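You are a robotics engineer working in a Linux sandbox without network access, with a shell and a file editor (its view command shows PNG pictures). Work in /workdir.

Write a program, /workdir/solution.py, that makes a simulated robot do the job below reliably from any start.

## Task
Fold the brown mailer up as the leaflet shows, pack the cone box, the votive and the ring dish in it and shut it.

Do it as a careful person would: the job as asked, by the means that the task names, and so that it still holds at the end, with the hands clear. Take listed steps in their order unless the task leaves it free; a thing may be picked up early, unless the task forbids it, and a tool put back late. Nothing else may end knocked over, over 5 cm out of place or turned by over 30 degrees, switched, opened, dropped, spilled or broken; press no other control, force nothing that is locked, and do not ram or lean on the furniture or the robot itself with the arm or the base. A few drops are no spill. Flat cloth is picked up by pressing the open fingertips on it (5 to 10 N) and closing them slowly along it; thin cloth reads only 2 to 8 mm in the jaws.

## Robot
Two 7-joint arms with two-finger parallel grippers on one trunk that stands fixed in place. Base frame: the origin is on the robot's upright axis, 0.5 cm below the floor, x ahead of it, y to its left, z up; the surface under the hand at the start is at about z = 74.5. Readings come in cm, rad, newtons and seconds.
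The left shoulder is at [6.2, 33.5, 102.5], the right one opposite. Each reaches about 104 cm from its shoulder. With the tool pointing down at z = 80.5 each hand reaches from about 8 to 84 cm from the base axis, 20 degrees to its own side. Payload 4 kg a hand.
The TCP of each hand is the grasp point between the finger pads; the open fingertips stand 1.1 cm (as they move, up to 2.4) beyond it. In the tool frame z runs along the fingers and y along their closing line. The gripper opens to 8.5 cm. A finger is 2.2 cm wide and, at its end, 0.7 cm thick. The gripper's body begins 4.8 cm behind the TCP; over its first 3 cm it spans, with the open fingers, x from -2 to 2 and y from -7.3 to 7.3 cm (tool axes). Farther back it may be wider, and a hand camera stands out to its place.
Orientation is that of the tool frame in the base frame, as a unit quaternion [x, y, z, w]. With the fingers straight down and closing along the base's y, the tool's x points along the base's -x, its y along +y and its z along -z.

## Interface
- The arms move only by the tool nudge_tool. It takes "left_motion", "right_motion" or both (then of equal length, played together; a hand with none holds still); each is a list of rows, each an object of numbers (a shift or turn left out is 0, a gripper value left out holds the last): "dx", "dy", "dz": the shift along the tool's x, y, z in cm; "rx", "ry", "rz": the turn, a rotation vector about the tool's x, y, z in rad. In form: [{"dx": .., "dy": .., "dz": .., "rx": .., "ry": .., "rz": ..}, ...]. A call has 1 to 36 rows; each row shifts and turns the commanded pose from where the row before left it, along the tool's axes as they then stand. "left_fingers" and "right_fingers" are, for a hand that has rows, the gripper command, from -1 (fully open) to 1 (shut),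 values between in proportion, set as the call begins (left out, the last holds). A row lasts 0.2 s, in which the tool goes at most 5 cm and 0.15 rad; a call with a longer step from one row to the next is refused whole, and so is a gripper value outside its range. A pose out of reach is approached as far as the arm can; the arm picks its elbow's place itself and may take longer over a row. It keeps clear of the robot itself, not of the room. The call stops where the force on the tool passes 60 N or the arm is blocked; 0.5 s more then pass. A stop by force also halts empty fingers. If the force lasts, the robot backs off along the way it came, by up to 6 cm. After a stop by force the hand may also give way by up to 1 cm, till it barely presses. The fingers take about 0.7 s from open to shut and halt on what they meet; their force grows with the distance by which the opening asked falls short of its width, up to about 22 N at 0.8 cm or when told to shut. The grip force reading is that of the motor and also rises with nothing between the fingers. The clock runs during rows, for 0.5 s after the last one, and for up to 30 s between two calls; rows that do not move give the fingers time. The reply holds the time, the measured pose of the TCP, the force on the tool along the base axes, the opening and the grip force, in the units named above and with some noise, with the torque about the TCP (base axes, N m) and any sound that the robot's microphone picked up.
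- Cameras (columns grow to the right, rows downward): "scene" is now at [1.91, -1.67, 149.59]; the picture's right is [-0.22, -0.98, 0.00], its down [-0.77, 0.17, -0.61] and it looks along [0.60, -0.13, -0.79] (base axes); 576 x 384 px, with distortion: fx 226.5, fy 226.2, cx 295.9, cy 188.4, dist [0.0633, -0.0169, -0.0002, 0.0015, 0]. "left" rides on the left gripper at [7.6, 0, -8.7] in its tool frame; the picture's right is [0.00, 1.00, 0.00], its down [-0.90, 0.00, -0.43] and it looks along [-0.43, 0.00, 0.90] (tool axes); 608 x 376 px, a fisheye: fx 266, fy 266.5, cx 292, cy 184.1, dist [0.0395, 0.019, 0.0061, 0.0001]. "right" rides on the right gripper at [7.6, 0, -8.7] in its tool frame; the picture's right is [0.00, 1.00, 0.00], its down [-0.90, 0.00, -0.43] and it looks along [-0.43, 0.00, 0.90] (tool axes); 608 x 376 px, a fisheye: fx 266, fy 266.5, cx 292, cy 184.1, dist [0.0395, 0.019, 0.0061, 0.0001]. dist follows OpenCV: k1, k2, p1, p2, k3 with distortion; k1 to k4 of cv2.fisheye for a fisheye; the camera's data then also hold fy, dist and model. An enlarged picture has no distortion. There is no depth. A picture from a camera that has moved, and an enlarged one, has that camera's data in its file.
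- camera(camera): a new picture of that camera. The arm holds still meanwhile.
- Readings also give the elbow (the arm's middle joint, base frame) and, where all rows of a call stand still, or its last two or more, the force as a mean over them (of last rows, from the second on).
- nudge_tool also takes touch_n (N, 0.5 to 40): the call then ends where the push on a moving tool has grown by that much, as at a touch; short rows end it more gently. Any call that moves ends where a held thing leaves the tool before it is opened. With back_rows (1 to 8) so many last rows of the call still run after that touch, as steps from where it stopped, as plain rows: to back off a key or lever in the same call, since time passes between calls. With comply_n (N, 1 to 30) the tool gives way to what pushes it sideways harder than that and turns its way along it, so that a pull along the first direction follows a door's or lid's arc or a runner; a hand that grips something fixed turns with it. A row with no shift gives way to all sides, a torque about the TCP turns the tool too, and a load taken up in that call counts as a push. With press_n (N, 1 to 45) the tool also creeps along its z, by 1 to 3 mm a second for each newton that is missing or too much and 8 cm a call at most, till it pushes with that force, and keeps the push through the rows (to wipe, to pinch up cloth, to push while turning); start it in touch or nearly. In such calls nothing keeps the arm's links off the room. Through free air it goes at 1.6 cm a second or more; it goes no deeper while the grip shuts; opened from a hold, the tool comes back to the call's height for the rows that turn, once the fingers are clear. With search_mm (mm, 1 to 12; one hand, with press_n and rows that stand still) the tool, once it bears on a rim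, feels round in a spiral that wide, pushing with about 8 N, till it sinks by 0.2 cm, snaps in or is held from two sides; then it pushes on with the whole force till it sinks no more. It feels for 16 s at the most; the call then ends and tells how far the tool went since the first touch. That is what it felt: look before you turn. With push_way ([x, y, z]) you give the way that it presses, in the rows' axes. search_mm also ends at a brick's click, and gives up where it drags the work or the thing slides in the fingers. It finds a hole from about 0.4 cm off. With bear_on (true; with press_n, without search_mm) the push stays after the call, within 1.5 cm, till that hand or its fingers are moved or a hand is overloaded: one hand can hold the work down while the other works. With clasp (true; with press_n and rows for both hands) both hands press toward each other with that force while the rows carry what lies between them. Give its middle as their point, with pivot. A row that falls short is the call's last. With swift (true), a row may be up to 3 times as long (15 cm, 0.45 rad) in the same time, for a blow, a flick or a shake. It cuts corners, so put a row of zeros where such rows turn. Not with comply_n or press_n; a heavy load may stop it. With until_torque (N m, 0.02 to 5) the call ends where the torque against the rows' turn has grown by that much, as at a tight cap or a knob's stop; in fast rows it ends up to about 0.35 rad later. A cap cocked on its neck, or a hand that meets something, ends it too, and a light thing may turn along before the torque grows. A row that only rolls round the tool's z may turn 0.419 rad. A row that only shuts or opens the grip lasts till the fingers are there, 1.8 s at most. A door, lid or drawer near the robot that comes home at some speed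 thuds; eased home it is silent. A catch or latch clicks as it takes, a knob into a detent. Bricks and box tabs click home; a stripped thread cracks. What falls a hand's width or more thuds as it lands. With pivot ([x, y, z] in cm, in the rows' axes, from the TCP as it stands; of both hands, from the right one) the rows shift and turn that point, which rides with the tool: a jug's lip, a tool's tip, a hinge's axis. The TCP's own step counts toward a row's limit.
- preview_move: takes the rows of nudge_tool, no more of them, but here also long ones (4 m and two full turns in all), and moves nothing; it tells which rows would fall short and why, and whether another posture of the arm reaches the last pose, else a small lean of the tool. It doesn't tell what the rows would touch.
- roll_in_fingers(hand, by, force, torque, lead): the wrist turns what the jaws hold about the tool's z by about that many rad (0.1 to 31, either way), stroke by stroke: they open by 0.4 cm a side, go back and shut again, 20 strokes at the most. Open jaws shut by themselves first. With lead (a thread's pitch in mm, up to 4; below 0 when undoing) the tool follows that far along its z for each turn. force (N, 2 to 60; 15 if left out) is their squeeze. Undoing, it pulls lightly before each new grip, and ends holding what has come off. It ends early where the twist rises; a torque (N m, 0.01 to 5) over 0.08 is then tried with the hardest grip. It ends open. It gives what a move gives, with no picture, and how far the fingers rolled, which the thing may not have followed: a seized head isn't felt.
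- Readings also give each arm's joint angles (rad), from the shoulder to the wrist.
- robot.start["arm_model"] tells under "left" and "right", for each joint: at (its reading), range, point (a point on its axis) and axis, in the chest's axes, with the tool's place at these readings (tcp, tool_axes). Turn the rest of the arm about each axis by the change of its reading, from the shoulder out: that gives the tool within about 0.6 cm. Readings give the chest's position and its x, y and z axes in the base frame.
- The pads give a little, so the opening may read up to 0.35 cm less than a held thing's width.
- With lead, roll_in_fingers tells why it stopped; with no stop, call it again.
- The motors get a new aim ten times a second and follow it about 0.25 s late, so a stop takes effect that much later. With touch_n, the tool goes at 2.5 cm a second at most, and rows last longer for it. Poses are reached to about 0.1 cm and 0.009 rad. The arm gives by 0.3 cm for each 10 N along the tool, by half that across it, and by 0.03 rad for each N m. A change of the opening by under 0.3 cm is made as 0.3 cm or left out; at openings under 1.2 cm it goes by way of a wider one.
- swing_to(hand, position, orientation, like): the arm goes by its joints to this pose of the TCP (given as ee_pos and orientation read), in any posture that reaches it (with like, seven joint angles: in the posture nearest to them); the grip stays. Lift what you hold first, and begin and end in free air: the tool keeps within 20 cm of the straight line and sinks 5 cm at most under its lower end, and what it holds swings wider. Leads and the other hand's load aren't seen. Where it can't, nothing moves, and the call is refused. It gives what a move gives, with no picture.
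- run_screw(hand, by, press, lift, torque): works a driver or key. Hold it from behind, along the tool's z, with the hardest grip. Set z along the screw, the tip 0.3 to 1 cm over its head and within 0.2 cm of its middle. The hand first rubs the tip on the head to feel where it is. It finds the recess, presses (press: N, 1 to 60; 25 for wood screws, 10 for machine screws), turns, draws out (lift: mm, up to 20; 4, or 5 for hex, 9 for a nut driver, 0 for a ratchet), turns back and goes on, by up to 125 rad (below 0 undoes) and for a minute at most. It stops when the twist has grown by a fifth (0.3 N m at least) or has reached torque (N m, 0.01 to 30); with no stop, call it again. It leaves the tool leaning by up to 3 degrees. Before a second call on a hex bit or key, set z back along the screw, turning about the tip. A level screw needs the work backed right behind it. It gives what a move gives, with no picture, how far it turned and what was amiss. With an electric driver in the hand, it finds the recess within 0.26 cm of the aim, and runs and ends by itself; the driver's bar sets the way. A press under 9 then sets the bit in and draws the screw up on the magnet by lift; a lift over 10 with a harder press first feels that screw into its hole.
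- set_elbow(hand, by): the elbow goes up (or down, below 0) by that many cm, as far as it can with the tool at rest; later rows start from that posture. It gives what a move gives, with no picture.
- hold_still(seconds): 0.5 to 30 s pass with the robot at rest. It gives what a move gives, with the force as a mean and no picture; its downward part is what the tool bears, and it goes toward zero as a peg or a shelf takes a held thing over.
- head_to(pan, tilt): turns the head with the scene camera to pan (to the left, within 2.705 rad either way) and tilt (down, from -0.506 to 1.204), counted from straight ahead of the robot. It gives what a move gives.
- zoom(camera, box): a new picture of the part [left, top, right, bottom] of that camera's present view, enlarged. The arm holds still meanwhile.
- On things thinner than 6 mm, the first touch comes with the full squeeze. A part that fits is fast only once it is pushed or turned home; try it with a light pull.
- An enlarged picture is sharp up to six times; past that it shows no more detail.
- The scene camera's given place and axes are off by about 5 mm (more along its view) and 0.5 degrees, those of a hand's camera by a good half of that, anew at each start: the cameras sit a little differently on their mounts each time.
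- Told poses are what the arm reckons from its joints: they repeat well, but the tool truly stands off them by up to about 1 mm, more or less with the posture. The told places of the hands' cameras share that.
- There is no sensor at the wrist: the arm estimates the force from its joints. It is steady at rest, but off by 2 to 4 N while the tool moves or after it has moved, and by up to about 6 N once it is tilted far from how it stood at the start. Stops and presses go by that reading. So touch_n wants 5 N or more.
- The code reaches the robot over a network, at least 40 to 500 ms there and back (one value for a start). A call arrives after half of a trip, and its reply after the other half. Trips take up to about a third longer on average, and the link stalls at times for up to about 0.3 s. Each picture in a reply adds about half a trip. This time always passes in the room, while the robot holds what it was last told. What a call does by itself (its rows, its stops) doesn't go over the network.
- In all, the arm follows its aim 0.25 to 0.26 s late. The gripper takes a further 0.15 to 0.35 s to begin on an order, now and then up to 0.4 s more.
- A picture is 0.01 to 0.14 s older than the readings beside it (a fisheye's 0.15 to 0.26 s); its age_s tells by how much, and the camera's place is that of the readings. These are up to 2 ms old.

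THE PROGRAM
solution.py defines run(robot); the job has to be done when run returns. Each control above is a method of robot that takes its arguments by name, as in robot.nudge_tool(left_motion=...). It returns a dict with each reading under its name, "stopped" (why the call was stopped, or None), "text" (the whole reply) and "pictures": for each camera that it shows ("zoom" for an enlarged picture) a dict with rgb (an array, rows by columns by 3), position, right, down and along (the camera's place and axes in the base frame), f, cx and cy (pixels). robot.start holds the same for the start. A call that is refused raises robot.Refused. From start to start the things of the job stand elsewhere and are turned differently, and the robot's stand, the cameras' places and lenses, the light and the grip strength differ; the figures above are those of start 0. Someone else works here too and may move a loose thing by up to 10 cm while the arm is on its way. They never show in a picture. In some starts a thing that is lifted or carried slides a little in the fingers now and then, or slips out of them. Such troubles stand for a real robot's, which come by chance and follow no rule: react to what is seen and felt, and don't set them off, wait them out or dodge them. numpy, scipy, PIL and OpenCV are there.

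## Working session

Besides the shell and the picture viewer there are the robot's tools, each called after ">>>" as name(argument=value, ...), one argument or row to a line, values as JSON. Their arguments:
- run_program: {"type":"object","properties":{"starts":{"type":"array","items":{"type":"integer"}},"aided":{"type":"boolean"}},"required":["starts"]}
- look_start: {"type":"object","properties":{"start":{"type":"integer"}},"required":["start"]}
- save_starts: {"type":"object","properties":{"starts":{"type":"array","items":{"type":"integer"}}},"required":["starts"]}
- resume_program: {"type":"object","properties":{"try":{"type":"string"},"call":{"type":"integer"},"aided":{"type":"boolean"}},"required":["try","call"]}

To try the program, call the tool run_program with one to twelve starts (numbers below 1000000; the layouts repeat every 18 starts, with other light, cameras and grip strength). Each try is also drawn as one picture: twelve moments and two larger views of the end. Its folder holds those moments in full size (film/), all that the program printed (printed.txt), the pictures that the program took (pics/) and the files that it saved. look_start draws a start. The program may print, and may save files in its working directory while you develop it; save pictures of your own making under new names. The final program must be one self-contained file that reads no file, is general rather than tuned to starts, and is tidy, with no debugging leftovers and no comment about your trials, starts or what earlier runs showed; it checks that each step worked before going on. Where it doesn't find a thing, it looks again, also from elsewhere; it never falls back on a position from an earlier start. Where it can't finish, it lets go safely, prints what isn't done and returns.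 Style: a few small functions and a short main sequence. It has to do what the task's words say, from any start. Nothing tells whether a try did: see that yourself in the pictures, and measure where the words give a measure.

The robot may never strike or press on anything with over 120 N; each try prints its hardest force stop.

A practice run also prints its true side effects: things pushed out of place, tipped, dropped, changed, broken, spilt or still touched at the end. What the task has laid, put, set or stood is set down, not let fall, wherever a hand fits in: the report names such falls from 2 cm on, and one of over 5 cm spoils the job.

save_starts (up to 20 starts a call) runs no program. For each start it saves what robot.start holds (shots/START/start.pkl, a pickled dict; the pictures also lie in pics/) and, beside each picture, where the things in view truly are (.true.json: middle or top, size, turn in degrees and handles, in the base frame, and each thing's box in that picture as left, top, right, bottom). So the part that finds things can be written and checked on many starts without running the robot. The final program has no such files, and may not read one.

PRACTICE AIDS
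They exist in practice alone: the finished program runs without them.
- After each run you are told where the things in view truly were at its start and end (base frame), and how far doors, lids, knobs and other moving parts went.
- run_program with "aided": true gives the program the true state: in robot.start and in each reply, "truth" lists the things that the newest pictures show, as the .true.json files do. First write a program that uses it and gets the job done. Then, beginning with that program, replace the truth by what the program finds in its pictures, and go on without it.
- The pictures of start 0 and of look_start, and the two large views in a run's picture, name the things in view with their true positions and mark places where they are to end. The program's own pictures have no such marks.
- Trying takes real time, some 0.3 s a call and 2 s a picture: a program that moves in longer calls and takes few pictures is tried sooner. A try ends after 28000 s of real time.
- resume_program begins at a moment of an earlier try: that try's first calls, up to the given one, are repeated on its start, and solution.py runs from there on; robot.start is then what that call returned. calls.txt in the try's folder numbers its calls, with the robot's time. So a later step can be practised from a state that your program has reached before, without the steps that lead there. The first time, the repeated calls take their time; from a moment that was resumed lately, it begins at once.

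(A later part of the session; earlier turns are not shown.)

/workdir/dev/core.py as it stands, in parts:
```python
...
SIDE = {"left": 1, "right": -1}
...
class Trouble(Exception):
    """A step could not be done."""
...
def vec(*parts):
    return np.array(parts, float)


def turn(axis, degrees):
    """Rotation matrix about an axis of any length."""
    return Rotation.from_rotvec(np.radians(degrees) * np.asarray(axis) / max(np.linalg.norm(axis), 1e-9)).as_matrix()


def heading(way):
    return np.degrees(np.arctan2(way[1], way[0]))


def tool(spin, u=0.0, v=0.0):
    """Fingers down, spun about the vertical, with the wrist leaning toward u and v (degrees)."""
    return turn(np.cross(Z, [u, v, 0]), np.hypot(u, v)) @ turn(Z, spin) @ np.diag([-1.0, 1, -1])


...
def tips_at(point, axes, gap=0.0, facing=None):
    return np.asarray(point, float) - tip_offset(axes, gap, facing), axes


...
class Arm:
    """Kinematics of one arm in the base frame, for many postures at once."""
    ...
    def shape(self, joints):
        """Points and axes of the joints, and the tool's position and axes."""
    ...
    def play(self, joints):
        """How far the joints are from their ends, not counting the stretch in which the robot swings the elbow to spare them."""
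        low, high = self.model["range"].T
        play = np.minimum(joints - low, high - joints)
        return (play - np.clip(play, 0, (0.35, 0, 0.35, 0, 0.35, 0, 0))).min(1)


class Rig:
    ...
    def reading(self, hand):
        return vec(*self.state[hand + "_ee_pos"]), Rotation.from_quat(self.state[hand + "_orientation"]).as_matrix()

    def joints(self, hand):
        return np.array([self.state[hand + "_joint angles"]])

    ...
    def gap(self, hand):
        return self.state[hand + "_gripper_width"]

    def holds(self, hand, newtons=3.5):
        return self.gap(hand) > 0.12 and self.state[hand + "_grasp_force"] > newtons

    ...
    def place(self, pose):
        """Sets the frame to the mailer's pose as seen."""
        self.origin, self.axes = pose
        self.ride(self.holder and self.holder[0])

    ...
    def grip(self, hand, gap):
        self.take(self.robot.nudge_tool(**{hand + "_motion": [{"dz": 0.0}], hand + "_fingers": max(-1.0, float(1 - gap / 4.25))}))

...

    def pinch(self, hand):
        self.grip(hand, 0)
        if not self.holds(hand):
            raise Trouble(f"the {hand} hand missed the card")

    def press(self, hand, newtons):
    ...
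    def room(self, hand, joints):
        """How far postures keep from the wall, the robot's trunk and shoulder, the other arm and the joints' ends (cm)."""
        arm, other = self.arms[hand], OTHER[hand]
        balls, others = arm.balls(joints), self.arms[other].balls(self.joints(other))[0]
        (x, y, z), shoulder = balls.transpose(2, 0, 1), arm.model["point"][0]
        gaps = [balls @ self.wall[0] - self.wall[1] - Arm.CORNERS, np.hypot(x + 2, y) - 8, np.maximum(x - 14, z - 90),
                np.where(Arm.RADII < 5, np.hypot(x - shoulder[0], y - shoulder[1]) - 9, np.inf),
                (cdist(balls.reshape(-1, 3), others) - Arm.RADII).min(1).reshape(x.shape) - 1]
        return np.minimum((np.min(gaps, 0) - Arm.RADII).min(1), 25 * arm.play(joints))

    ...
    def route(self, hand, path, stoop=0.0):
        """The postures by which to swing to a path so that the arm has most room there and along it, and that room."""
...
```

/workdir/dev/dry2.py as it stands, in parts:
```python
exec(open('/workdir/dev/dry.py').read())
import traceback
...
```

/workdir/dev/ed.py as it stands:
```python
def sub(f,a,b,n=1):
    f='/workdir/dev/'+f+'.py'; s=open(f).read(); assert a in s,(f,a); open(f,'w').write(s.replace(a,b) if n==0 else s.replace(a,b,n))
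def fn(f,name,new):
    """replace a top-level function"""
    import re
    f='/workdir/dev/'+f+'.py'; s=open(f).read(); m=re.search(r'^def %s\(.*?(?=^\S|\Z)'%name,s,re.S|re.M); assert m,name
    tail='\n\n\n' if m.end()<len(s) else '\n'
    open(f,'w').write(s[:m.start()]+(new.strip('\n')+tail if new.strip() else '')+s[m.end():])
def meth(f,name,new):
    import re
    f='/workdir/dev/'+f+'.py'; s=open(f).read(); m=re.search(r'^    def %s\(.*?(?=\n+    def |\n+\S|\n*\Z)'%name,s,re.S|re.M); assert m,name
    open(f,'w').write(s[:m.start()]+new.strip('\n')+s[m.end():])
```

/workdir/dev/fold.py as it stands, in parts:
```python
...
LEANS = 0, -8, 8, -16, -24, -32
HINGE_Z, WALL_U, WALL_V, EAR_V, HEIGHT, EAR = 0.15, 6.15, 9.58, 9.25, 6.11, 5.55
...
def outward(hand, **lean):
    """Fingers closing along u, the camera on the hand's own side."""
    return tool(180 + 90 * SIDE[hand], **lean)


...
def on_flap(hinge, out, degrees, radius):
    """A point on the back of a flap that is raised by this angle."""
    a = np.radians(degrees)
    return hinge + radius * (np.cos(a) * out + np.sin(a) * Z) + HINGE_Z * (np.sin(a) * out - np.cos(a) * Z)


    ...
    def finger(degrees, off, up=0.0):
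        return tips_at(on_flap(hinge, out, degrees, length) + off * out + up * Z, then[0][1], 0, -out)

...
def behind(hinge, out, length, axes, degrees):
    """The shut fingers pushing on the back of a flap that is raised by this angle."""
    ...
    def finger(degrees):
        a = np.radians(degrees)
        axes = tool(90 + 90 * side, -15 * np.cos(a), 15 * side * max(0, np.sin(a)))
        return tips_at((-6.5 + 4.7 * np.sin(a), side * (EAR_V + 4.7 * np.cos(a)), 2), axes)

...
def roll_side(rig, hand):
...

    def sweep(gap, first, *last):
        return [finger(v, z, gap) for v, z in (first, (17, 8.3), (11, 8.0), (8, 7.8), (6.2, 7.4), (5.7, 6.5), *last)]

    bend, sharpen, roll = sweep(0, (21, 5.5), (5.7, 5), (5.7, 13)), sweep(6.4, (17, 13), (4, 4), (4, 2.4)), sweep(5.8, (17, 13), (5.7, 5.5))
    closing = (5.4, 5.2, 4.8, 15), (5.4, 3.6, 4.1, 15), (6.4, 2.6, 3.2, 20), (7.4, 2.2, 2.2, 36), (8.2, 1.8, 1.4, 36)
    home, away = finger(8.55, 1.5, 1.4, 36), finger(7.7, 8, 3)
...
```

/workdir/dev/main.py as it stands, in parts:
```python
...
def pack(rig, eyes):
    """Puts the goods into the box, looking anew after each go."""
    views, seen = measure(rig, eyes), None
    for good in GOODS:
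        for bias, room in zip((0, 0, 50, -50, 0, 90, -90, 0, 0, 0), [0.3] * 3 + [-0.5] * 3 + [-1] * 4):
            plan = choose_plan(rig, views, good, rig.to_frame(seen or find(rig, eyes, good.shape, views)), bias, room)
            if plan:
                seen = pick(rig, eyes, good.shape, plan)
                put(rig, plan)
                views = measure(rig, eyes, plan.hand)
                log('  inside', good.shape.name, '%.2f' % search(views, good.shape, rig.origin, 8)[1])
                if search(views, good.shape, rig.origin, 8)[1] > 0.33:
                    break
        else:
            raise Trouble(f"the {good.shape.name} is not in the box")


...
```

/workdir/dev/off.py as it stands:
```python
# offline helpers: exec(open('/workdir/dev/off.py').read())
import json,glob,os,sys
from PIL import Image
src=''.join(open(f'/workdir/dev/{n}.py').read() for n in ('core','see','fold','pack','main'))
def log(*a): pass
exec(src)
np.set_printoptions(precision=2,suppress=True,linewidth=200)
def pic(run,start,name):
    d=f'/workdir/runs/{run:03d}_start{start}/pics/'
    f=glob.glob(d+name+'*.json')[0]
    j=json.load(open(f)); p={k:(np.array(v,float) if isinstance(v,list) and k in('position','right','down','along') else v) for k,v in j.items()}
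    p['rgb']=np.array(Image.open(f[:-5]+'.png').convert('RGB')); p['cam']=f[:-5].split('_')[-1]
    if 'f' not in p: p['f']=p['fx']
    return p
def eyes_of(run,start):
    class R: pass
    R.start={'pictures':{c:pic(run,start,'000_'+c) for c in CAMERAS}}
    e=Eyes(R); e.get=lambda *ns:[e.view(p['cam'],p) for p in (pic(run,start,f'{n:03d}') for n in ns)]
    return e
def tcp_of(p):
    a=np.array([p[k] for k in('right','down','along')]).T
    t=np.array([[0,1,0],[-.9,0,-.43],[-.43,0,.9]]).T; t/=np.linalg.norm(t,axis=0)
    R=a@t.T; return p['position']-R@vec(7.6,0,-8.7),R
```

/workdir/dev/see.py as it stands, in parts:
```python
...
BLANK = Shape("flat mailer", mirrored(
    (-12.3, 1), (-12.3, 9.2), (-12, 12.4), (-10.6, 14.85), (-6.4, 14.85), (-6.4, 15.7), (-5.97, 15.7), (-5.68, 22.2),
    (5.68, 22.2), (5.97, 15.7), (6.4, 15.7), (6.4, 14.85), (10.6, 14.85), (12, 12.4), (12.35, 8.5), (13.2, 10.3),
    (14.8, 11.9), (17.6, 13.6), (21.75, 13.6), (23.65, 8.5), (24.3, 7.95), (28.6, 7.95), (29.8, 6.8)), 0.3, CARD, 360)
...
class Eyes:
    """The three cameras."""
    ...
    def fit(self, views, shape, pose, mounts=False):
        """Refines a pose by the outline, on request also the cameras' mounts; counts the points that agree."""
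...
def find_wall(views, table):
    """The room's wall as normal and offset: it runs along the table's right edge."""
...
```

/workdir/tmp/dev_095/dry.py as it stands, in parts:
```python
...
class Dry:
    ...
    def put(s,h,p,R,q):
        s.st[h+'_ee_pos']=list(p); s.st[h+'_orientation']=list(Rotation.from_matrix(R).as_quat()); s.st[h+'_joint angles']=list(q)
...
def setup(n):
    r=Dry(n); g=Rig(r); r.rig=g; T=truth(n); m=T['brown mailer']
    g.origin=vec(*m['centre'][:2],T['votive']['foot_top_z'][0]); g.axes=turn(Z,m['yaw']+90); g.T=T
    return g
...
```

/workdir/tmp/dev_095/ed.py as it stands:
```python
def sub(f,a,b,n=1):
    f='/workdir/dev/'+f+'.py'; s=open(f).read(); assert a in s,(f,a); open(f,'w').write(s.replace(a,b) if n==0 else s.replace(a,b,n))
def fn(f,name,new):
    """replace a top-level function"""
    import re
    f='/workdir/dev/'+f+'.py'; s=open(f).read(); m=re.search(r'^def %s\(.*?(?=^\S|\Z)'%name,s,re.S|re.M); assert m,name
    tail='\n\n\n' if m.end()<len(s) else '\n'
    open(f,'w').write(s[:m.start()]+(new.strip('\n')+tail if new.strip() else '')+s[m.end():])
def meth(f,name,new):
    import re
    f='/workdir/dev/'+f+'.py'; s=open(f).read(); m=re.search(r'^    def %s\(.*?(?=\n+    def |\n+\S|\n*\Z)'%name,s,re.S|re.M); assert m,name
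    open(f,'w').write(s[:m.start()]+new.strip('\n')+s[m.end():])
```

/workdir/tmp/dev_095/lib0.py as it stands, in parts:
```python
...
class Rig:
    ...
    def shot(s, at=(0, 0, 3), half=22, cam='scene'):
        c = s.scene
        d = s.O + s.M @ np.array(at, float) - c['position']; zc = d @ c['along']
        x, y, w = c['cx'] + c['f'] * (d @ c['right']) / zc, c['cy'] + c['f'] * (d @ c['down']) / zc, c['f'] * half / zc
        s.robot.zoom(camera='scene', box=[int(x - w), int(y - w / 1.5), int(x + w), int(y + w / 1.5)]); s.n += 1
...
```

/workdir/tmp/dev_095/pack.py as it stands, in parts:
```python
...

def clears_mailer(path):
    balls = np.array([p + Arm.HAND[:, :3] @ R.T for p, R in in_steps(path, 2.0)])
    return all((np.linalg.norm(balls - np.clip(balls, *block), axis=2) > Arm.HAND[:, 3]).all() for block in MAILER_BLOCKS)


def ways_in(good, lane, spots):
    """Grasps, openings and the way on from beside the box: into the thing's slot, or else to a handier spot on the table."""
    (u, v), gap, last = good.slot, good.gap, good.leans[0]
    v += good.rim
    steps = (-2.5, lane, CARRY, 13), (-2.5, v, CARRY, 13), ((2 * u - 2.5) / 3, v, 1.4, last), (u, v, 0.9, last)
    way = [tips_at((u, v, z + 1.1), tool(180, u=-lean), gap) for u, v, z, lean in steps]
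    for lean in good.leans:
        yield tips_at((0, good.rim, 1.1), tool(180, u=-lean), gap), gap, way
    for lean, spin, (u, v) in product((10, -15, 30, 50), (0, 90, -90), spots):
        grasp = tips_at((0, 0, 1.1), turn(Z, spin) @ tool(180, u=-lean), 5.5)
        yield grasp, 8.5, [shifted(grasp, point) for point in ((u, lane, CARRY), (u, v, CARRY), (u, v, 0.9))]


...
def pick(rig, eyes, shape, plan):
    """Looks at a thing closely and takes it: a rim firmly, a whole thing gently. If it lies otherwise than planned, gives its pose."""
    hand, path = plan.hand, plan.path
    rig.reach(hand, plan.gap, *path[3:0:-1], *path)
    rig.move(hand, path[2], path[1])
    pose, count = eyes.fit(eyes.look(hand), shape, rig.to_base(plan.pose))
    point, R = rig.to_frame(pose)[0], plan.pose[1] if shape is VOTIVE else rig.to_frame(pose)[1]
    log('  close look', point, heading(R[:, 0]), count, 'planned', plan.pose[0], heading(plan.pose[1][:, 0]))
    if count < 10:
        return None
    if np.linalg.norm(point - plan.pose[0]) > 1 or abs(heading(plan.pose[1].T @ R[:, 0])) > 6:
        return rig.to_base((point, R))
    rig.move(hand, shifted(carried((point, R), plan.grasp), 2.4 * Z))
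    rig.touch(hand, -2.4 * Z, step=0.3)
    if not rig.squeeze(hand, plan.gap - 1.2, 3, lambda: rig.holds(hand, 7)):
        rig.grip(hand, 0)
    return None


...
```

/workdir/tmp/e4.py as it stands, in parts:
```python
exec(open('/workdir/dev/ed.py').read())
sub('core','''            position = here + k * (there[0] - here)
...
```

```bash
cd /workdir && grep -E -B1 -A2 "pinch G.*/([0-9]|1[0-5]) " runs/{091,100,101,103}_*/log.txt | cut -c6-150 | sed 's/log.txt//'; cat > dev/t17.py <<'E'

def trial(g):
    s = g.robot
    g.grip('left', 1.3); print(g.state['time_s'], g.gap('left'), g.state['left_grasp_force'])
    g.grip('left', 0); print(g.state['time_s'], g.gap('left'), g.state['left_grasp_force'])
E
dev/b t17 1
```

```text
091_start124/-159 hold_wall T l[-6.2,3.0,0.7]w1.33/0 F[0,1,1] fw=78
091_start124/:160 pinch G l[-6.2,3.0,0.7]w0.30/7 F[0,1,0] fw=90 rbe=90 M=0.0,0.2,0.2y0t0
091_start124/-161 hold_wall P l[-6.2,2.8,0.6]w0.30/7 F[1,12,28] M=0.0,0.0,0.2y0t0
091_start124/-162 raise_back_wall G r[8.6,-13.9,11.0]w3.00/0 F[-3,0,0]

091_start136/-178 hold_wall T l[2.4,8.6,0.6]w1.29/0 F[1,2,1]
091_start136/:179 pinch G l[2.4,8.6,0.6]w0.31/10 F[2,1,-0] lbe=100 M=0.2,0.2,0.2y-2t0
091_start136/-180 hold_wall P l[2.5,8.6,0.5]w0.31/11 F[-10,7,28]
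091_start136/-181 let_go  r[1.5,-9.4,3.0]w0.27/33 F[-1,0,-2] M=0.5,0.0,0.2y-2t0

100_start204/-438 hold_wall T r[-6.2,-5.3,0.6]w1.27/0 F[0,1,-2]
100_start204/:439 pinch G r[-6.2,-5.3,0.7]w0.31/15 F[1,2,-2] fw=90
100_start204/-440 hold_wall P r[-6.1,-5.3,0.6]w0.28/16 F[-5,-1,29]
100_start204/-  slide by [4.39 0.39 0.  ] 0.6870719732664846

100_start208/-161 hold_wall T l[-6.1,3.0,0.7]w1.29/0 F[-1,1,1]
100_start208/:162 pinch G l[-6.1,3.0,0.7]w0.30/10 F[-1,1,0] fw=90 M=0.0,0.2,0.2y0t0
100_start208/-163 hold_wall P l[-6.1,3.0,0.6]w0.33/9 F[-8,5,29]
100_start208/-164 raise_back_wall G r[8.7,-14.0,11.1]w3.00/0 F[-1,2,-0]

100_start226/-150 hold_wall T l[-6.1,3.0,0.6]w1.29/0 F[-1,1,3] fw=78
100_start226/:151 pinch G l[-6.1,3.0,0.7]w0.27/12 F[-1,0,3] fw=90 M=0.0,0.2,0.2y0t0
100_start226/-152 hold_wall P l[-6.0,3.0,0.6]w0.31/12 F[-9,6,29]
100_start226/-153 raise_back_wall G r[8.8,-13.8,11.0]w3.00/0 F[-3,3,0]

101_start276/-152 hold_wall T l[-6.2,3.0,0.6]w1.31/0 F[1,0,1] fw=82
101_start276/:153 pinch G l[-6.2,3.0,0.6]w0.32/6 F[1,1,1] fw=90 M=0.0,0.2,0.2y0t0
101_start276/-154 hold_wall P l[-6.1,3.0,0.6]w0.32/6 F[-4,11,30]
101_start276/-155 raise_back_wall G r[8.8,-13.9,11.1]w3.01/0 F[0,0,-0]

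103_start301/-156 hold_wall T l[-6.1,3.1,0.6]w1.33/0 F[-1,0,1] fw=78 M=0.5,0.8,0.2y-1t0
103_start301/:157 pinch G l[-6.1,3.1,0.7]w0.29/13 F[-0,-0,-1] fw=90 M=0.0,0.8,0.2y0t0
103_start301/-158 hold_wall P l[-6.1,3.0,0.6]w0.31/14 F[-10,5,30]
103_start301/-159 raise_back_wall G r[9.2,-13.6,11.1]w2.99/0 F[-0,1,-0]
```

>>> resume_program(
  try="102_start304",
  call=181,
)

```text
start 304: the program ran to its end; ended at 463 s after 2 calls; force stops 0; side effects: mailer front is still touched; picture: runs/110_start304/film.png
truly, at the start (base frame, cm): brown mailer middle [38.3, -24.8, 73.6], turned -62.0 degrees; cone box middle [35.9, -49.8, 74.5], turned 48.0 degrees; brown mailer inside top [38.7, -24.6, 73.8], turned -62.0 degrees; votive middle [50.6, 2.6, 74.6], turned 135.0 degrees; ring dish middle [62.2, -43.0, 74.4], turned 171.0 degrees; brown mailer left back ear middle [40.7, -9.9, 73.6], turned to 0.0 degrees (shut 90.0, open 0.0); brown mailer left lid wing middle [49.5, -6.7, 73.6], turned to 0.0 degrees (shut 90.0, open 0.0); brown mailer right inner wall middle [47.4, -41.9, 73.6], turned to 0.0 degrees (shut 90.0, open 0.0); brown mailer right wall top middle [45.8, -38.9, 73.6], turned to 0.0 degrees (shut 90.0, open 0.0); brown mailer back wall middle [46.5, -20.4, 73.6], turned to -0.0 degrees (shut 90.0, open 0.0); brown mailer lid middle [54.4, -16.2, 73.6], turned to -0.0 degrees (shut 90.0, open 0.0); brown mailer right front ear middle [35.9, -39.6, 73.6], turned to -0.0 degrees (shut 90.0, open 0.0); brown mailer right outer wall middle [44.2, -35.9, 73.6], turned to 0.0 degrees (shut 90.0, open 0.0); brown mailer left outer wall middle [32.4, -13.6, 73.6], turned to 0.0 degrees (shut 90.0, open 0.0); brown mailer left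 wall top middle [30.8, -10.6, 73.6], turned to 0.0 degrees (shut 90.0, open 0.0); brown mailer left inner wall middle [29.3, -7.6, 73.6], turned to 0.0 degrees (shut 90.0, open 0.0)
truly, at the end (base frame, cm): brown mailer middle [38.8, -24.7, 73.6], turned -63.0 degrees; cone box middle [35.9, -49.8, 74.5], turned 48.0 degrees; brown mailer inside top [39.2, -24.5, 73.8], turned -63.0 degrees; votive middle [50.6, 2.6, 74.6], turned 135.0 degrees; ring dish middle [62.2, -43.0, 74.4], turned 171.0 degrees; brown mailer front wall middle [33.4, -27.5, 76.7], turned to 89.9 degrees (shut 90.0, open 0.0); brown mailer left front ear middle [31.5, -17.9, 76.6], turned to 86.2 degrees (shut 90.0, open 0.0); brown mailer left outer wall middle [33.4, -14.1, 75.7], turned to 41.1 degrees (shut 90.0, open 0.0); brown mailer right back ear middle [51.1, -28.7, 76.4], turned to 91.6 degrees (shut 90.0, open 0.0); brown mailer left wall top middle [32.3, -11.8, 77.9], turned to 0.9 degrees (shut 90.0, open 0.0); brown mailer left inner wall middle [31.6, -10.5, 80.8], turned to 23.4 degrees (shut 90.0, open 0.0); brown mailer right front ear middle [38.8, -38.2, 76.6], turned to -1.1 degrees (shut 90.0, open 0.0); brown mailer right outer wall middle [44.6, -36.0, 73.6], turned to 0.0 degrees (shut 90.0, open 0.0); brown mailer right wall top middle [46.1, -39.0, 73.6], turned to -0.0 degrees (shut 90.0, open 0.0); brown mailer back wall middle [47.1, -20.5, 73.6], turned to 0.1 degrees (shut 90.0, open 0.0); brown mailer left back ear middle [42.7, -12.4, 76.4], turned to 90.7 degrees (shut 90.0, open 0.0)
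truly, parts that move: brown mailer left back ear turns from 90 (shut) to 0 (open) degrees: 0 at the start, 0 to 90.8 on the way, 90.7 at the end; brown mailer left lid wing turns from 90 (shut) to 0 (open) degrees: 0 at the start, 0 to 0 on the way, 0 at the end; brown mailer right inner wall turns from 90 (shut) to 0 (open) degrees: 0 at the start, 0 to 0 on the way, 0 at the end; brown mailer right wall top turns from 90 (shut) to 0 (open) degrees: 0 at the start, 0 to 0 on the way, -0 at the end; brown mailer back wall turns from 90 (shut) to 0 (open) degrees: -0 at the start, -0 to 0.1 on the way, 0.1 at the end; brown mailer lid turns from 90 (shut) to 0 (open) degrees: -0 at the start, -0 to -0 on the way, -0 at the end; brown mailer right front ear turns from 90 (shut) to 0 (open) degrees: -0 at the start, -1.1 to -0 on the way, -1.1 at the end; brown mailer right outer wall turns from 90 (shut) to 0 (open) degrees: 0 at the start, 0 to 0 on the way, 0 at the end
461.1 1.27 0.2
462.7 0.29 25.9
```

```bash
cd /workdir; cat > tmp/o2.py <<'E'
exec(open('/workdir/dev/off.py').read())
exec(open('/workdir/dev/dry.py').read())
e=eyes_of(102,307)
ns=sorted(int(os.path.basename(f)[:3]) for f in glob.glob('/workdir/runs/102_start307/pics/*.png'))[3:]
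pose=vec(36.2,-20.2,73.7),turn(Z,-38)
pose,c=e.fit(e.get(*ns[:5]),BLANK,pose,mounts=True)
for k in range(5,len(ns),3):
    pose,c=e.fit(e.get(*ns[k:k+3]),BLANK,pose); print(ns[k],pose[0],heading(pose[1][:,0]),c)
g=setup(1); g.place(pose); g.wall=find_wall(e.first+e.get(*ns[:5]),73.7)
for h,q in (('left',[0.887, 0.639, -0.204, 1.578, 0.155, 0.939, -0.485]),('right',[-0.278, 0.808, -0.037, 2.44, -1.876, 0.679, 0.201])):
    q=np.array([q]); _,_,p,R=g.arms[h].shape(q); g.robot.put(h,p[0],R[0],q[0])
g.state=dict(g.robot.st); g.aim={h:g.reading(h) for h in SIDE}
out=Y; hinge=vec(8.8,0,HINGE_Z)+EAR_V*out
for lean in LEANS:
    way=[behind(hinge,out,EAR,outward('left',u=lean),a) for a in range(20,157,4)]
    f=lambda d,off,up=0: tips_at(on_flap(hinge,out,d,EAR)+off*out+up*Z,way[0][1],0,-out)
    r,a=g.route('left',way); r2,b=g.route('left',[f(0,-2.2,1),f(0,.8),f(52,-1),*way[::4]])
    print(lean,round(a,1),r[-1],round(b,1),r2[-1])
E
python3 tmp/o2.py
```

```text
57 [ 36.21 -20.2   73.7 ] -37.655506600388854 385
82 [ 36.55 -20.37  73.7 ] -37.71212514778351 135
99 [ 36.54 -20.4   73.7 ] -37.74384450524846 160
0 0.8 [ 0.71  1.02 -0.21  0.79  0.18  1.35 -1.77] 1.2 [ 0.74  1.02 -0.19  0.77  0.17  1.36 -1.79]
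-8 -0.2 [ 0.7   0.89 -0.2   1.07  0.21  1.06 -1.82] 0.2 [ 0.73  0.9  -0.2   1.06  0.21  1.07 -1.84]
8 2.0 [ 0.74  1.21 -0.19  0.35  0.16  1.72 -1.72] 2.3 [ 0.77  1.23 -0.19  0.32  0.15  1.74 -1.74]
-16 -0.9 [ 0.67  0.8  -0.24  1.3   0.3   0.8  -1.91] -0.5 [ 0.71  0.8  -0.22  1.29  0.3   0.81 -1.94]
-24 -1.0 [ 0.67  0.74 -0.24  1.5   0.44  0.54 -2.06] -0.7 [ 0.68  0.75 -0.27  1.48  0.5   0.57 -2.13]
-32 -0.6 [ 0.17  1.45 -1.71  1.65  1.95  1.48 -2.74] -0.3 [ 0.21  1.44 -1.7   1.64  1.95  1.48 -2.77]
```

```bash
cd /workdir && cp -r dev tmp/dev_103 && python3 - <<'E'
exec(open('/workdir/dev/ed.py').read())
sub('core','''        """How far postures keep from the wall, the robot's trunk and shoulder, the other arm and the joints' ends (cm)."""''',
'''        """How far postures keep from the wall, the trunk and shoulder, the other arm, the joints' ends and full stretch (cm)."""''')
sub('core','''        return np.minimum((np.min(gaps, 0) - Arm.RADII).min(1), 25 * arm.play(joints))''',
'''        return np.min([(np.min(gaps, 0) - Arm.RADII).min(1), 25 * arm.play(joints), 12 * joints[:, 3] ** 2 - 1], 0)''')
sub('core','''    def pinch(self, hand):
        self.grip(hand, 0)
        if not self.holds(hand):
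            raise Trouble(f"the {hand} hand missed the card")
''','''    def shut(self, hand):
        """Shuts the fingers, anew where they stall short of their force; tells whether they hold something."""
        self.grip(hand, 0)
        for _ in range(2):
            if self.state[hand + "_grasp_force"] < 14.5:
                self.grip(hand, self.gap(hand) + 1)
                self.grip(hand, 0)
        return self.holds(hand)

    def pinch(self, hand):
        if not self.shut(hand):
            raise Trouble(f"the {hand} hand missed the card")
''')
sub('fold','''    def sweep(gap, first, *last):
        return [finger(v, z, gap) for v, z in (first, (17, 8.3), (11, 8.0), (8, 7.8), (6.2, 7.4), (5.7, 6.5), *last)]

    bend, sharpen, roll = sweep(0, (21, 5.5), (5.7, 5), (5.7, 13)), sweep(6.4, (17, 13), (4, 4), (4, 2.4)), sweep(5.8, (17, 13), (5.7, 5.5))
''','''    def sweep(gap, *last):
        first = [(17, 13)] if gap else [(23.3, 5.5), (20.7, 5.5)]
        return [finger(v, z, gap) for v, z in (*first, (17, 8.3), (11, 8.0), (8, 7.8), (6.2, 7.4), (5.7, 6.5), *last)]

    bend, sharpen, roll = sweep(0, (5.7, 5), (5.7, 13)), sweep(6.4, (4, 4), (4, 2.4)), sweep(5.8, (5.7, 5.5))
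''')
sub('pack','''        yield tips_at((0, good.rim, 1.1), tool(180, u=-lean), gap), gap, way''','''        yield tips_at((0, good.rim, 1.1), tool(180, u=-lean), gap), gap if good.rim else 8.5, way''')
sub('pack','''        rig.grip(hand, 0)
    return None''','''        rig.shut(hand)
    return None''')
sub('pack','''def clears_mailer(path):''','''def without_rim(good):
    """A cup that offers no rim, as when it has fallen on its face, is taken whole and goes nearer to the middle."""
    return good._replace(slot=(good.slot[0], good.slot[1] / 2), rim=0, gap=5.5) if good.rim else good


def clears_mailer(path):''')
sub('main','''                put(rig, plan)
''','''                if rig.gap(plan.hand) < 0.12:
                    good = without_rim(good)
                put(rig, plan)
''')
E
cat > dev/t18.py <<'E'

def trial(g):
    s = g.robot
    eyes = Eyes.__new__(Eyes); eyes.robot, eyes.mounts = g.robot, np.zeros((3, 6))
    eyes.tables = TABLES; eyes.mounts[:] = MOUNTS
    g.origin, g.axes = vec(53.4, -3.8, 74.05), turn(Z, 1); g.travel = 27; g.wall = WALL
    s.camera(camera='scene'); log(s.T['ring dish'])
    global GOODS
    if not s.T['ring dish'].get('tilt'): GOODS = (without_rim(GOODS[0]), *GOODS[1:])
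    GOODS = (GOODS[0], without_rim(GOODS[1]), GOODS[2]) if BOTH else GOODS
    pack(g, eyes); shot(g)
    log('END', *[f'{a}={b}' for a, b in g.robot.shown.items()])
BOTH = 0
E
cat > tmp/o3.py <<'E'
exec(open('/workdir/dev/off.py').read())
e=eyes_of(102,301); v=e.get(13,25,34,35,36)
e.fit(v,BLANK,(vec(55.6,1.9,74.05),turn(Z,-7)),mounts=True); w=find_wall(e.first+v,74.05)
print('TABLES=',{k:t.tolist() for k,t in e.tables.items()}); print('MOUNTS=',e.mounts.round(4).tolist()); print('WALL=vec(*%s),%f'%(w[0].tolist(),w[1]))
E
python3 tmp/o3.py >> dev/t18.py; dev/b t18 397; dev/d18
```

```text
0 [47 -16] > [53 -5] 5 S[53 -8]5 
1 [36 -20] > [48 -9] 5 S[48 -9]5 
2 [40 -21] > [53 -6] 5 S[53 -6]5 [cone r [-1 -40] y32 l10 STAGE [-3 -17]] 
3 [48 -6] > [53 -4] 5 S[53 -4]5 
4 [46 -16] > [53 -9] 5 S[53 -9]5 [cone r [-5 -39] y42 l10 STAGE [-3 -17]] 
5 [45 -10] > [53 -4] 5 S[53 -4]5 
6 [40 -19] > [53 -13] 5 S[48 -12]0 worst -0.5 job/fold_back_wall/park.r ('play', -0.5)
7 [47 -19] > [53 -4] 5 S[53 -4]5 [cone r [-3 -43] y92 l15 STAGE [-13 0]] 
8 [33 -9] > [52 -13] 5 S[48 -11]0 
9 [43 -7] > [53 -6] 5 S[53 -6]5 
10 [55 20] > [55 11] 5 survey.r -0.3 (Splay, 5.0); S[55 13]15 worst -0.3 job/survey/park.r ('play', 5.0)
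11 [43 -7] > [53 -4] 5 S[53 -4]5 
12 [56 2] > [53 -4] 5 S[53 -1]5 worst -0.2 fold_sides/lock_side/roll_side.r ('mast', (-0.2, 2.0))
13 [56 2] > [53 -4] 5 S[53 -4]5 [ring r [17 -21] y22 l10 STAGE [-3 -17]] worst -1.8 job/survey/park.r ('wall', (-1.8, 3.0))
14 [51 -19] > [53 -4] 5 S[53 -4]5 back_ear.l -0.1 (other, (0.5, 13, 13.0)); [cone r [-8 -40] y38 l10 STAGE [-3 -17]] 
15 [52 -12] > [53 -4] 5 S[53 -4]5 hold_wall.l 0.1 (Sother, (0.1, 11, 5.0)); worst -0.9 fold_back_wall/let_go/rise.l ('other', (-0.9, 13.0, 5.0))
16 [38 -25] > [53 -13] 5 S[53 -16]5 
17 [44 -16] > [53 -4] 5 S[53 -4]5 
```

>>> resume_program(
  try="102_start301",
  call=397,
  aided=true,
)

```text
start 301: the program ran to its end; ended at 1043 s after 119 calls; force stops 0; side effects: none; picture: runs/111_start301/film.png
truly, at the start (base frame, cm): brown mailer middle [55.6, 1.9, 74.2], turned -97.0 degrees; cone box middle [63.1, -28.3, 75.0], turned 76.0 degrees; brown mailer inside top [55.9, 1.9, 74.3], turned -97.0 degrees; votive middle [72.9, 19.2, 75.1], turned 92.0 degrees; ring dish middle [72.1, -23.5, 74.9], turned 87.0 degrees; brown mailer left front ear middle [48.1, 15.0, 74.2], turned to -0.0 degrees (shut 90.0, open 0.0); brown mailer left outer wall middle [57.2, 14.5, 74.2], turned to 0.0 degrees (shut 90.0, open 0.0); brown mailer left wall top middle [57.6, 17.8, 74.2], turned to 0.0 degrees (shut 90.0, open 0.0); brown mailer left inner wall middle [58.1, 21.1, 74.2], turned to 0.0 degrees (shut 90.0, open 0.0); brown mailer front wall middle [46.5, 3.1, 74.2], turned to 0.0 degrees (shut 90.0, open 0.0); brown mailer left back ear middle [66.1, 12.6, 74.2], turned to 0.0 degrees (shut 90.0, open 0.0); drain pin middle [46.3, 32.4, 76.8], turned -76.0 degrees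; drain pin middle [51.0, 33.6, 76.8], turned -76.0 degrees; brown mailer right inner wall middle [53.0, -17.3, 74.2], turned to 0.0 degrees (shut 90.0, open 0.0); drain pin middle [55.6, 34.7, 76.8], turned -76.0 degrees; brown mailer right wall top middle [53.5, -14.0, 74.2], turned to 0.0 degrees (shut 90.0, open 0.0)
truly, at the end (base frame, cm): brown mailer middle [53.4, -3.9, 74.2], turned -89.0 degrees; cone box middle [50.6, -4.1, 75.3], turned 91.0 degrees; brown mailer inside top [53.8, -3.9, 74.3], turned -89.0 degrees; votive middle [56.1, 0.2, 75.4], turned 80.0 degrees; ring dish middle [56.4, -6.4, 75.2], turned 63.0 degrees; brown mailer left lid wing middle [59.6, 7.0, 86.4], turned to 0.0 degrees (shut 90.0, open 0.0); brown mailer tuck flap middle [60.1, -3.7, 95.0], turned to -0.1 degrees (shut 90.0, open 0.0); brown mailer left wall top middle [53.2, 5.4, 80.3], turned to 86.5 degrees (shut 90.0, open 0.0); brown mailer lid middle [59.9, -3.7, 86.3], turned to -0.9 degrees (shut 90.0, open 0.0); brown mailer left outer wall middle [53.2, 5.7, 77.3], turned to 89.5 degrees (shut 90.0, open 0.0); brown mailer left inner wall middle [53.2, 5.0, 77.3], turned to 92.8 degrees (shut 90.0, open 0.0); brown mailer left front ear middle [49.8, 5.3, 77.1], turned to 89.5 degrees (shut 90.0, open 0.0); brown mailer right lid wing middle [60.1, -14.4, 86.4], turned to -0.7 degrees (shut 90.0, open 0.0); drain pin middle [51.0, 33.6, 76.8], turned -76.0 degrees; drain pin middle [46.3, 32.4, 76.8], turned -76.0 degrees; brown mailer right wall top middle [53.7, -13.1, 80.3], turned to 84.0 degrees (shut 90.0, open 0.0)
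truly, parts that move: brown mailer left front ear turns from 90 (shut) to 0 (open) degrees: -0 at the start, -0 to 89.5 on the way, 89.5 at the end; brown mailer left outer wall turns from 90 (shut) to 0 (open) degrees: 0 at the start, 0 to 89.5 on the way, 89.5 at the end; brown mailer left wall top turns from 90 (shut) to 0 (open) degrees: 0 at the start, 0 to 86.5 on the way, 86.5 at the end; brown mailer left inner wall turns from 90 (shut) to 0 (open) degrees: 0 at the start, 0 to 92.8 on the way, 92.8 at the end; brown mailer front wall turns from 90 (shut) to 0 (open) degrees: 0 at the start, 0 to 89.2 on the way, 89.2 at the end; brown mailer left back ear turns from 90 (shut) to 0 (open) degrees: 0 at the start, 0 to 89.5 on the way, 89.5 at the end; brown mailer right inner wall turns from 90 (shut) to 0 (open) degrees: 0 at the start, 0 to 95.3 on the way, 95.3 at the end; brown mailer right wall top turns from 90 (shut) to 0 (open) degrees: 0 at the start, 0 to 84 on the way, 84 at the end
```

```bash
cd /workdir && head -2 runs/111_start301/log.txt | cut -c1-330; grep -vE "park|room|pick G|search" runs/111_start301/log.txt | sed -n 2,45p | cut -c1-150
```

```text
{'name': 'ring dish', 'centre': [37.7, -26.3, 102.8], 'size': [6.2, 5.4, 1.8], 'yaw': 148.0, 'tilt': 16, 'foot_top_z': [100.8, 104.8]}
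   room 16.6 1 [ 0.04  0.42 -0.2   1.33 -0.13  1.35  1.36] 
  box [-0.07 -0.1   0.  ] 0.1793408499881376 186
436 pick S r[-2.6,-21.9,27.3]w5.36/33 F[-1,2,2] ring=-2.6,-22.0,26.5t4
437 pick  r[-2.6,-22.1,10.0]w5.36/32 F[-1,1,2] fw=89 ring=-2.6,-22.1,9.2t4
438 pick  r[10.7,-21.7,9.9]w5.36/32 F[-2,1,1] ring=10.9,-21.8,9.2t17
  close look [ 10.01 -23.14   0.  ] -35.18442267156032 11 planned [  9.59 -23.68   0.  ] -32.370870616946604
440 pick  r[11.5,-21.3,4.2]w5.36/33 F[-2,0,8] ring=11.5,-21.3,3.2t10
441 pick T r[11.6,-21.4,3.8]w5.36/32 F[-2,3,4]
442 shut G r[11.6,-21.4,3.8]w5.36/33 F[-1,3,3]
443 put  r[-2.6,-22.0,10.0]w5.36/33 F[0,0,1] ring=-2.8,-21.9,9.0t13
444 put  r[-2.5,-1.9,10.0]w5.36/33 F[-1,-1,0] ring=-2.8,-1.8,9.0t16
445 put  r[2.8,-1.8,2.4]w5.36/33 F[-4,0,3] ring=2.9,-1.9,1.2t1
446 put T r[2.8,-1.9,2.4]w5.36/33 F[-4,0,3]
447 put G r[2.7,-1.8,2.6]w6.55/0 F[-3,-0,2]
448 put  r[0.9,-1.8,5.0]w6.55/0 F[-2,1,2]
449 put  r[-2.7,-1.9,10.3]w6.55/0 F[-1,0,0]
  box [0.02 0.01 0.  ] -0.12354275379421374 165
  inside ring dish 0.49
462 pick S l[-1.7,22.7,27.9]w2.39/0 F[-0,1,-1]
463 pick S l[-2.5,22.0,27.0]w2.39/0 F[1,1,0]
464 pick  l[-2.6,21.9,9.5]w2.39/0 F[0,1,-0]
465 pick  l[20.5,20.4,9.6]w2.39/0 F[-0,1,0]
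  close look [20.16 22.66  0.  ] 10.944201903807254 19 planned [20.1  22.56  0.  ] 10.944201903807254
467 pick  l[20.6,20.4,3.6]w2.39/0 F[0,1,-1]
468 pick T l[20.7,20.5,1.2]w2.39/0 F[-1,0,-0]
469 shut G l[20.6,20.4,1.3]w1.27/34 F[-1,0,1] voti=19.7,22.3,1.2t1
470 put  l[-2.6,21.9,9.6]w1.27/34 F[0,1,-1] voti=-3.2,24.0,9.7t22
471 put  l[-2.6,2.0,9.5]w1.25/33 F[-1,2,-1] voti=-3.2,4.1,9.5t22
472 put  l[3.3,2.1,2.0]w1.25/34 F[1,1,-0] voti=2.7,4.2,1.9t2
473 put T l[3.2,2.1,2.0]w1.25/34 F[1,0,-0]
474 put G l[3.2,2.1,2.1]w2.44/0 F[1,0,0] voti=2.8,4.0,1.4t0 ring=3.0,-2.5,1.2t0
475 put  l[1.5,2.1,4.5]w2.44/0 F[0,0,-1]
476 put  l[-2.5,2.1,9.7]w2.44/0 F[-0,1,-1]
  box [ 0.03 -0.08  0.  ] -0.04528436873837325 161
  inside votive 0.48
488 pick S r[-2.5,-22.0,28.3]w8.53/0 F[-2,0,0] rbe=90
489 pick  r[-2.5,-22.1,9.6]w8.53/0 F[-1,1,2]
490 pick  r[9.2,-24.6,9.6]w8.53/0 F[-0,1,1]
  close look [  9.14 -24.49   0.  ] -14.656776230947944 49 planned [  9.14 -24.42   0.  ] -14.647567549144187
492 pick  r[9.2,-24.7,3.6]w8.53/0 F[-1,1,1]
493 pick T r[9.1,-24.7,1.2]w8.53/0 F[-2,2,3]
498 put  r[-2.4,-22.2,9.1]w6.84/16 F[0,0,1] cone=-2.5,-22.2,9.5t0
499 put  r[-2.3,-0.1,8.9]w6.84/17 F[-1,1,0] cone=-2.4,-0.1,9.2t0
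500 put  r[-2.7,-0.1,1.3]w6.84/18 F[1,2,2] cone=-2.8,-0.1,1.7t0
501 put T r[-2.7,-0.1,0.9]w6.84/17 F[-0,2,3]
```

```bash
cd /workdir && sed -n 2,14p runs/111_start301/log.txt | cut -c1-150; sed -n 1,36p dev/pack.py; grep -n "good.rim else" runs/111_start301/solution.py; tail -4 runs/111_start301/solution.py | cut -c1-100
```

```text
   room 16.6 1 [ 0.04  0.42 -0.2   1.33 -0.13  1.35  1.36] 
399 park S l[0.0,22.0,29.0]w0.00/28 F[0,1,-1] liw=93 low=90 lwt=86 l=-1 rlw=-1 rwt=84 M=0.0,0.0,0.2y0t0
400 park  l[0.0,21.9,29.0]w0.00/28 F[1,1,-0]
401 park G r[-16.2,-22.2,29.2]w5.36/33 F[-1,2,0]
   room 5.0 1 [-0.27 -0.17 -0.21  2.05 -0.31  1.02  1.77] 
402 park S r[-16.1,-22.0,29.4]w5.36/33 F[-2,1,-0]
403 park  r[-16.1,-22.2,29.3]w5.36/32 F[-2,2,0]
  box [-0.07 -0.1   0.  ] 0.1793408499881376 186
  search ring dish [ 61.7  -42.65  74.05] 0.33
   room 11.5 1 [ 0.33  0.53 -0.2   1.16  0.29  1.58  1.03] 
407 park S l[0.0,22.0,29.0]w0.00/27 F[1,1,-0]
408 park  l[0.0,22.0,29.0]w0.00/27 F[0,2,-0]
409 park G r[-16.1,-22.0,29.3]w5.36/33 F[-2,1,-0]


# ---------------------------------------------------------------- packing

Good = namedtuple("Good", "shape slot rim leans gap")
GOODS = (Good(RING_DISH, (3.0, -4.3), 2.4, (35, 26, 44), 2.2), Good(VOTIVE, (3.3, 4.4), -2.25, (35, 26, 44), 2.4),
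         Good(CONE_BOX, (-3.0, 0), 0, (13,), 8.5))
Plan = namedtuple("Plan", "hand pose grasp gap path")
MAILER_BLOCKS = ((-6.4, -9.8, 0), (6.5, 9.8, 6.5)), ((5.5, -13.6, 8), (7, 13.6, 24))
LANE, CARRY = 22.0, 8.5


def without_rim(good):
    """A cup that offers no rim, as when it has fallen on its face, is taken whole and goes nearer to the middle."""
    return good._replace(slot=(good.slot[0], good.slot[1] / 2), rim=0, gap=5.5) if good.rim else good


def clears_mailer(path):
    balls = np.array([p + Arm.HAND[:, :3] @ R.T for p, R in in_steps(path, 2.0)])
    return all((np.linalg.norm(balls - np.clip(balls, *block), axis=2) > Arm.HAND[:, 3]).all() for block in MAILER_BLOCKS)


def ways_in(good, lane, spots):
    """Grasps, openings and the way on from beside the box: into the thing's slot, or else to a handier spot on the table."""
    (u, v), gap, last = good.slot, good.gap, good.leans[0]
    v += good.rim
    steps = (-2.5, lane, CARRY, 13), (-2.5, v, CARRY, 13), ((2 * u - 2.5) / 3, v, 1.4, last), (u, v, 0.9, last)
    way = [tips_at((u, v, z + 1.1), tool(180, u=-lean), gap) for u, v, z, lean in steps]
    for lean in good.leans:
        yield tips_at((0, good.rim, 1.1), tool(180, u=-lean), gap), gap if good.rim else 8.5, way
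    for lean, spin, (u, v) in product((10, -15, 30, 50), (0, 90, -90), spots):
        grasp = tips_at((0, 0, 1.1), turn(Z, spin) @ tool(180, u=-lean), 5.5)
        yield grasp, 8.5, [shifted(grasp, point) for point in ((u, lane, CARRY), (u, v, CARRY), (u, v, 0.9))]


def plans(good, point, yaw, spots, bias):
802:    return good._replace(slot=(good.slot[0], good.slot[1] / 2), rim=0, gap=5.5) if good.rim else good
817:        yield tips_at((0, good.rim, 1.1), tool(180, u=-lean), gap), gap if good.rim else 8.5, way
MOUNTS= [[-0.0783, -0.2662, 0.1181, 0.0041, -0.0061, 0.0087], [0.0968, 0.1826, -0.0718, -0.0004, -0.
WALL=vec(*[-0.2419218955996677, 0.9702957262759965, 0.0]),-51.027291

N0=397
```

```bash
cd /workdir && cat dev/final && dev/final && wc -l solution.py && python3 -c "import ast;ast.parse(open('solution.py').read())" && grep -n "log(\|spy\|truth" solution.py | head
```

```text
#!/bin/bash
cd /workdir; cat dev/core.py dev/see.py dev/fold.py dev/pack.py dev/main.py | grep -vE "^\s*log\(" > solution.py; python3 -m py_compile solution.py; wc solution.py; grep -n "log(" solution.py
 1124  6599 52041 solution.py
364:    logs = np.log(cv2.GaussianBlur(np.float32(picture["rgb"]), (0, 0), 0.9) + 4)
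1124 solution.py
364:    logs = np.log(cv2.GaussianBlur(np.float32(picture["rgb"]), (0, 0), 0.9) + 4)
```

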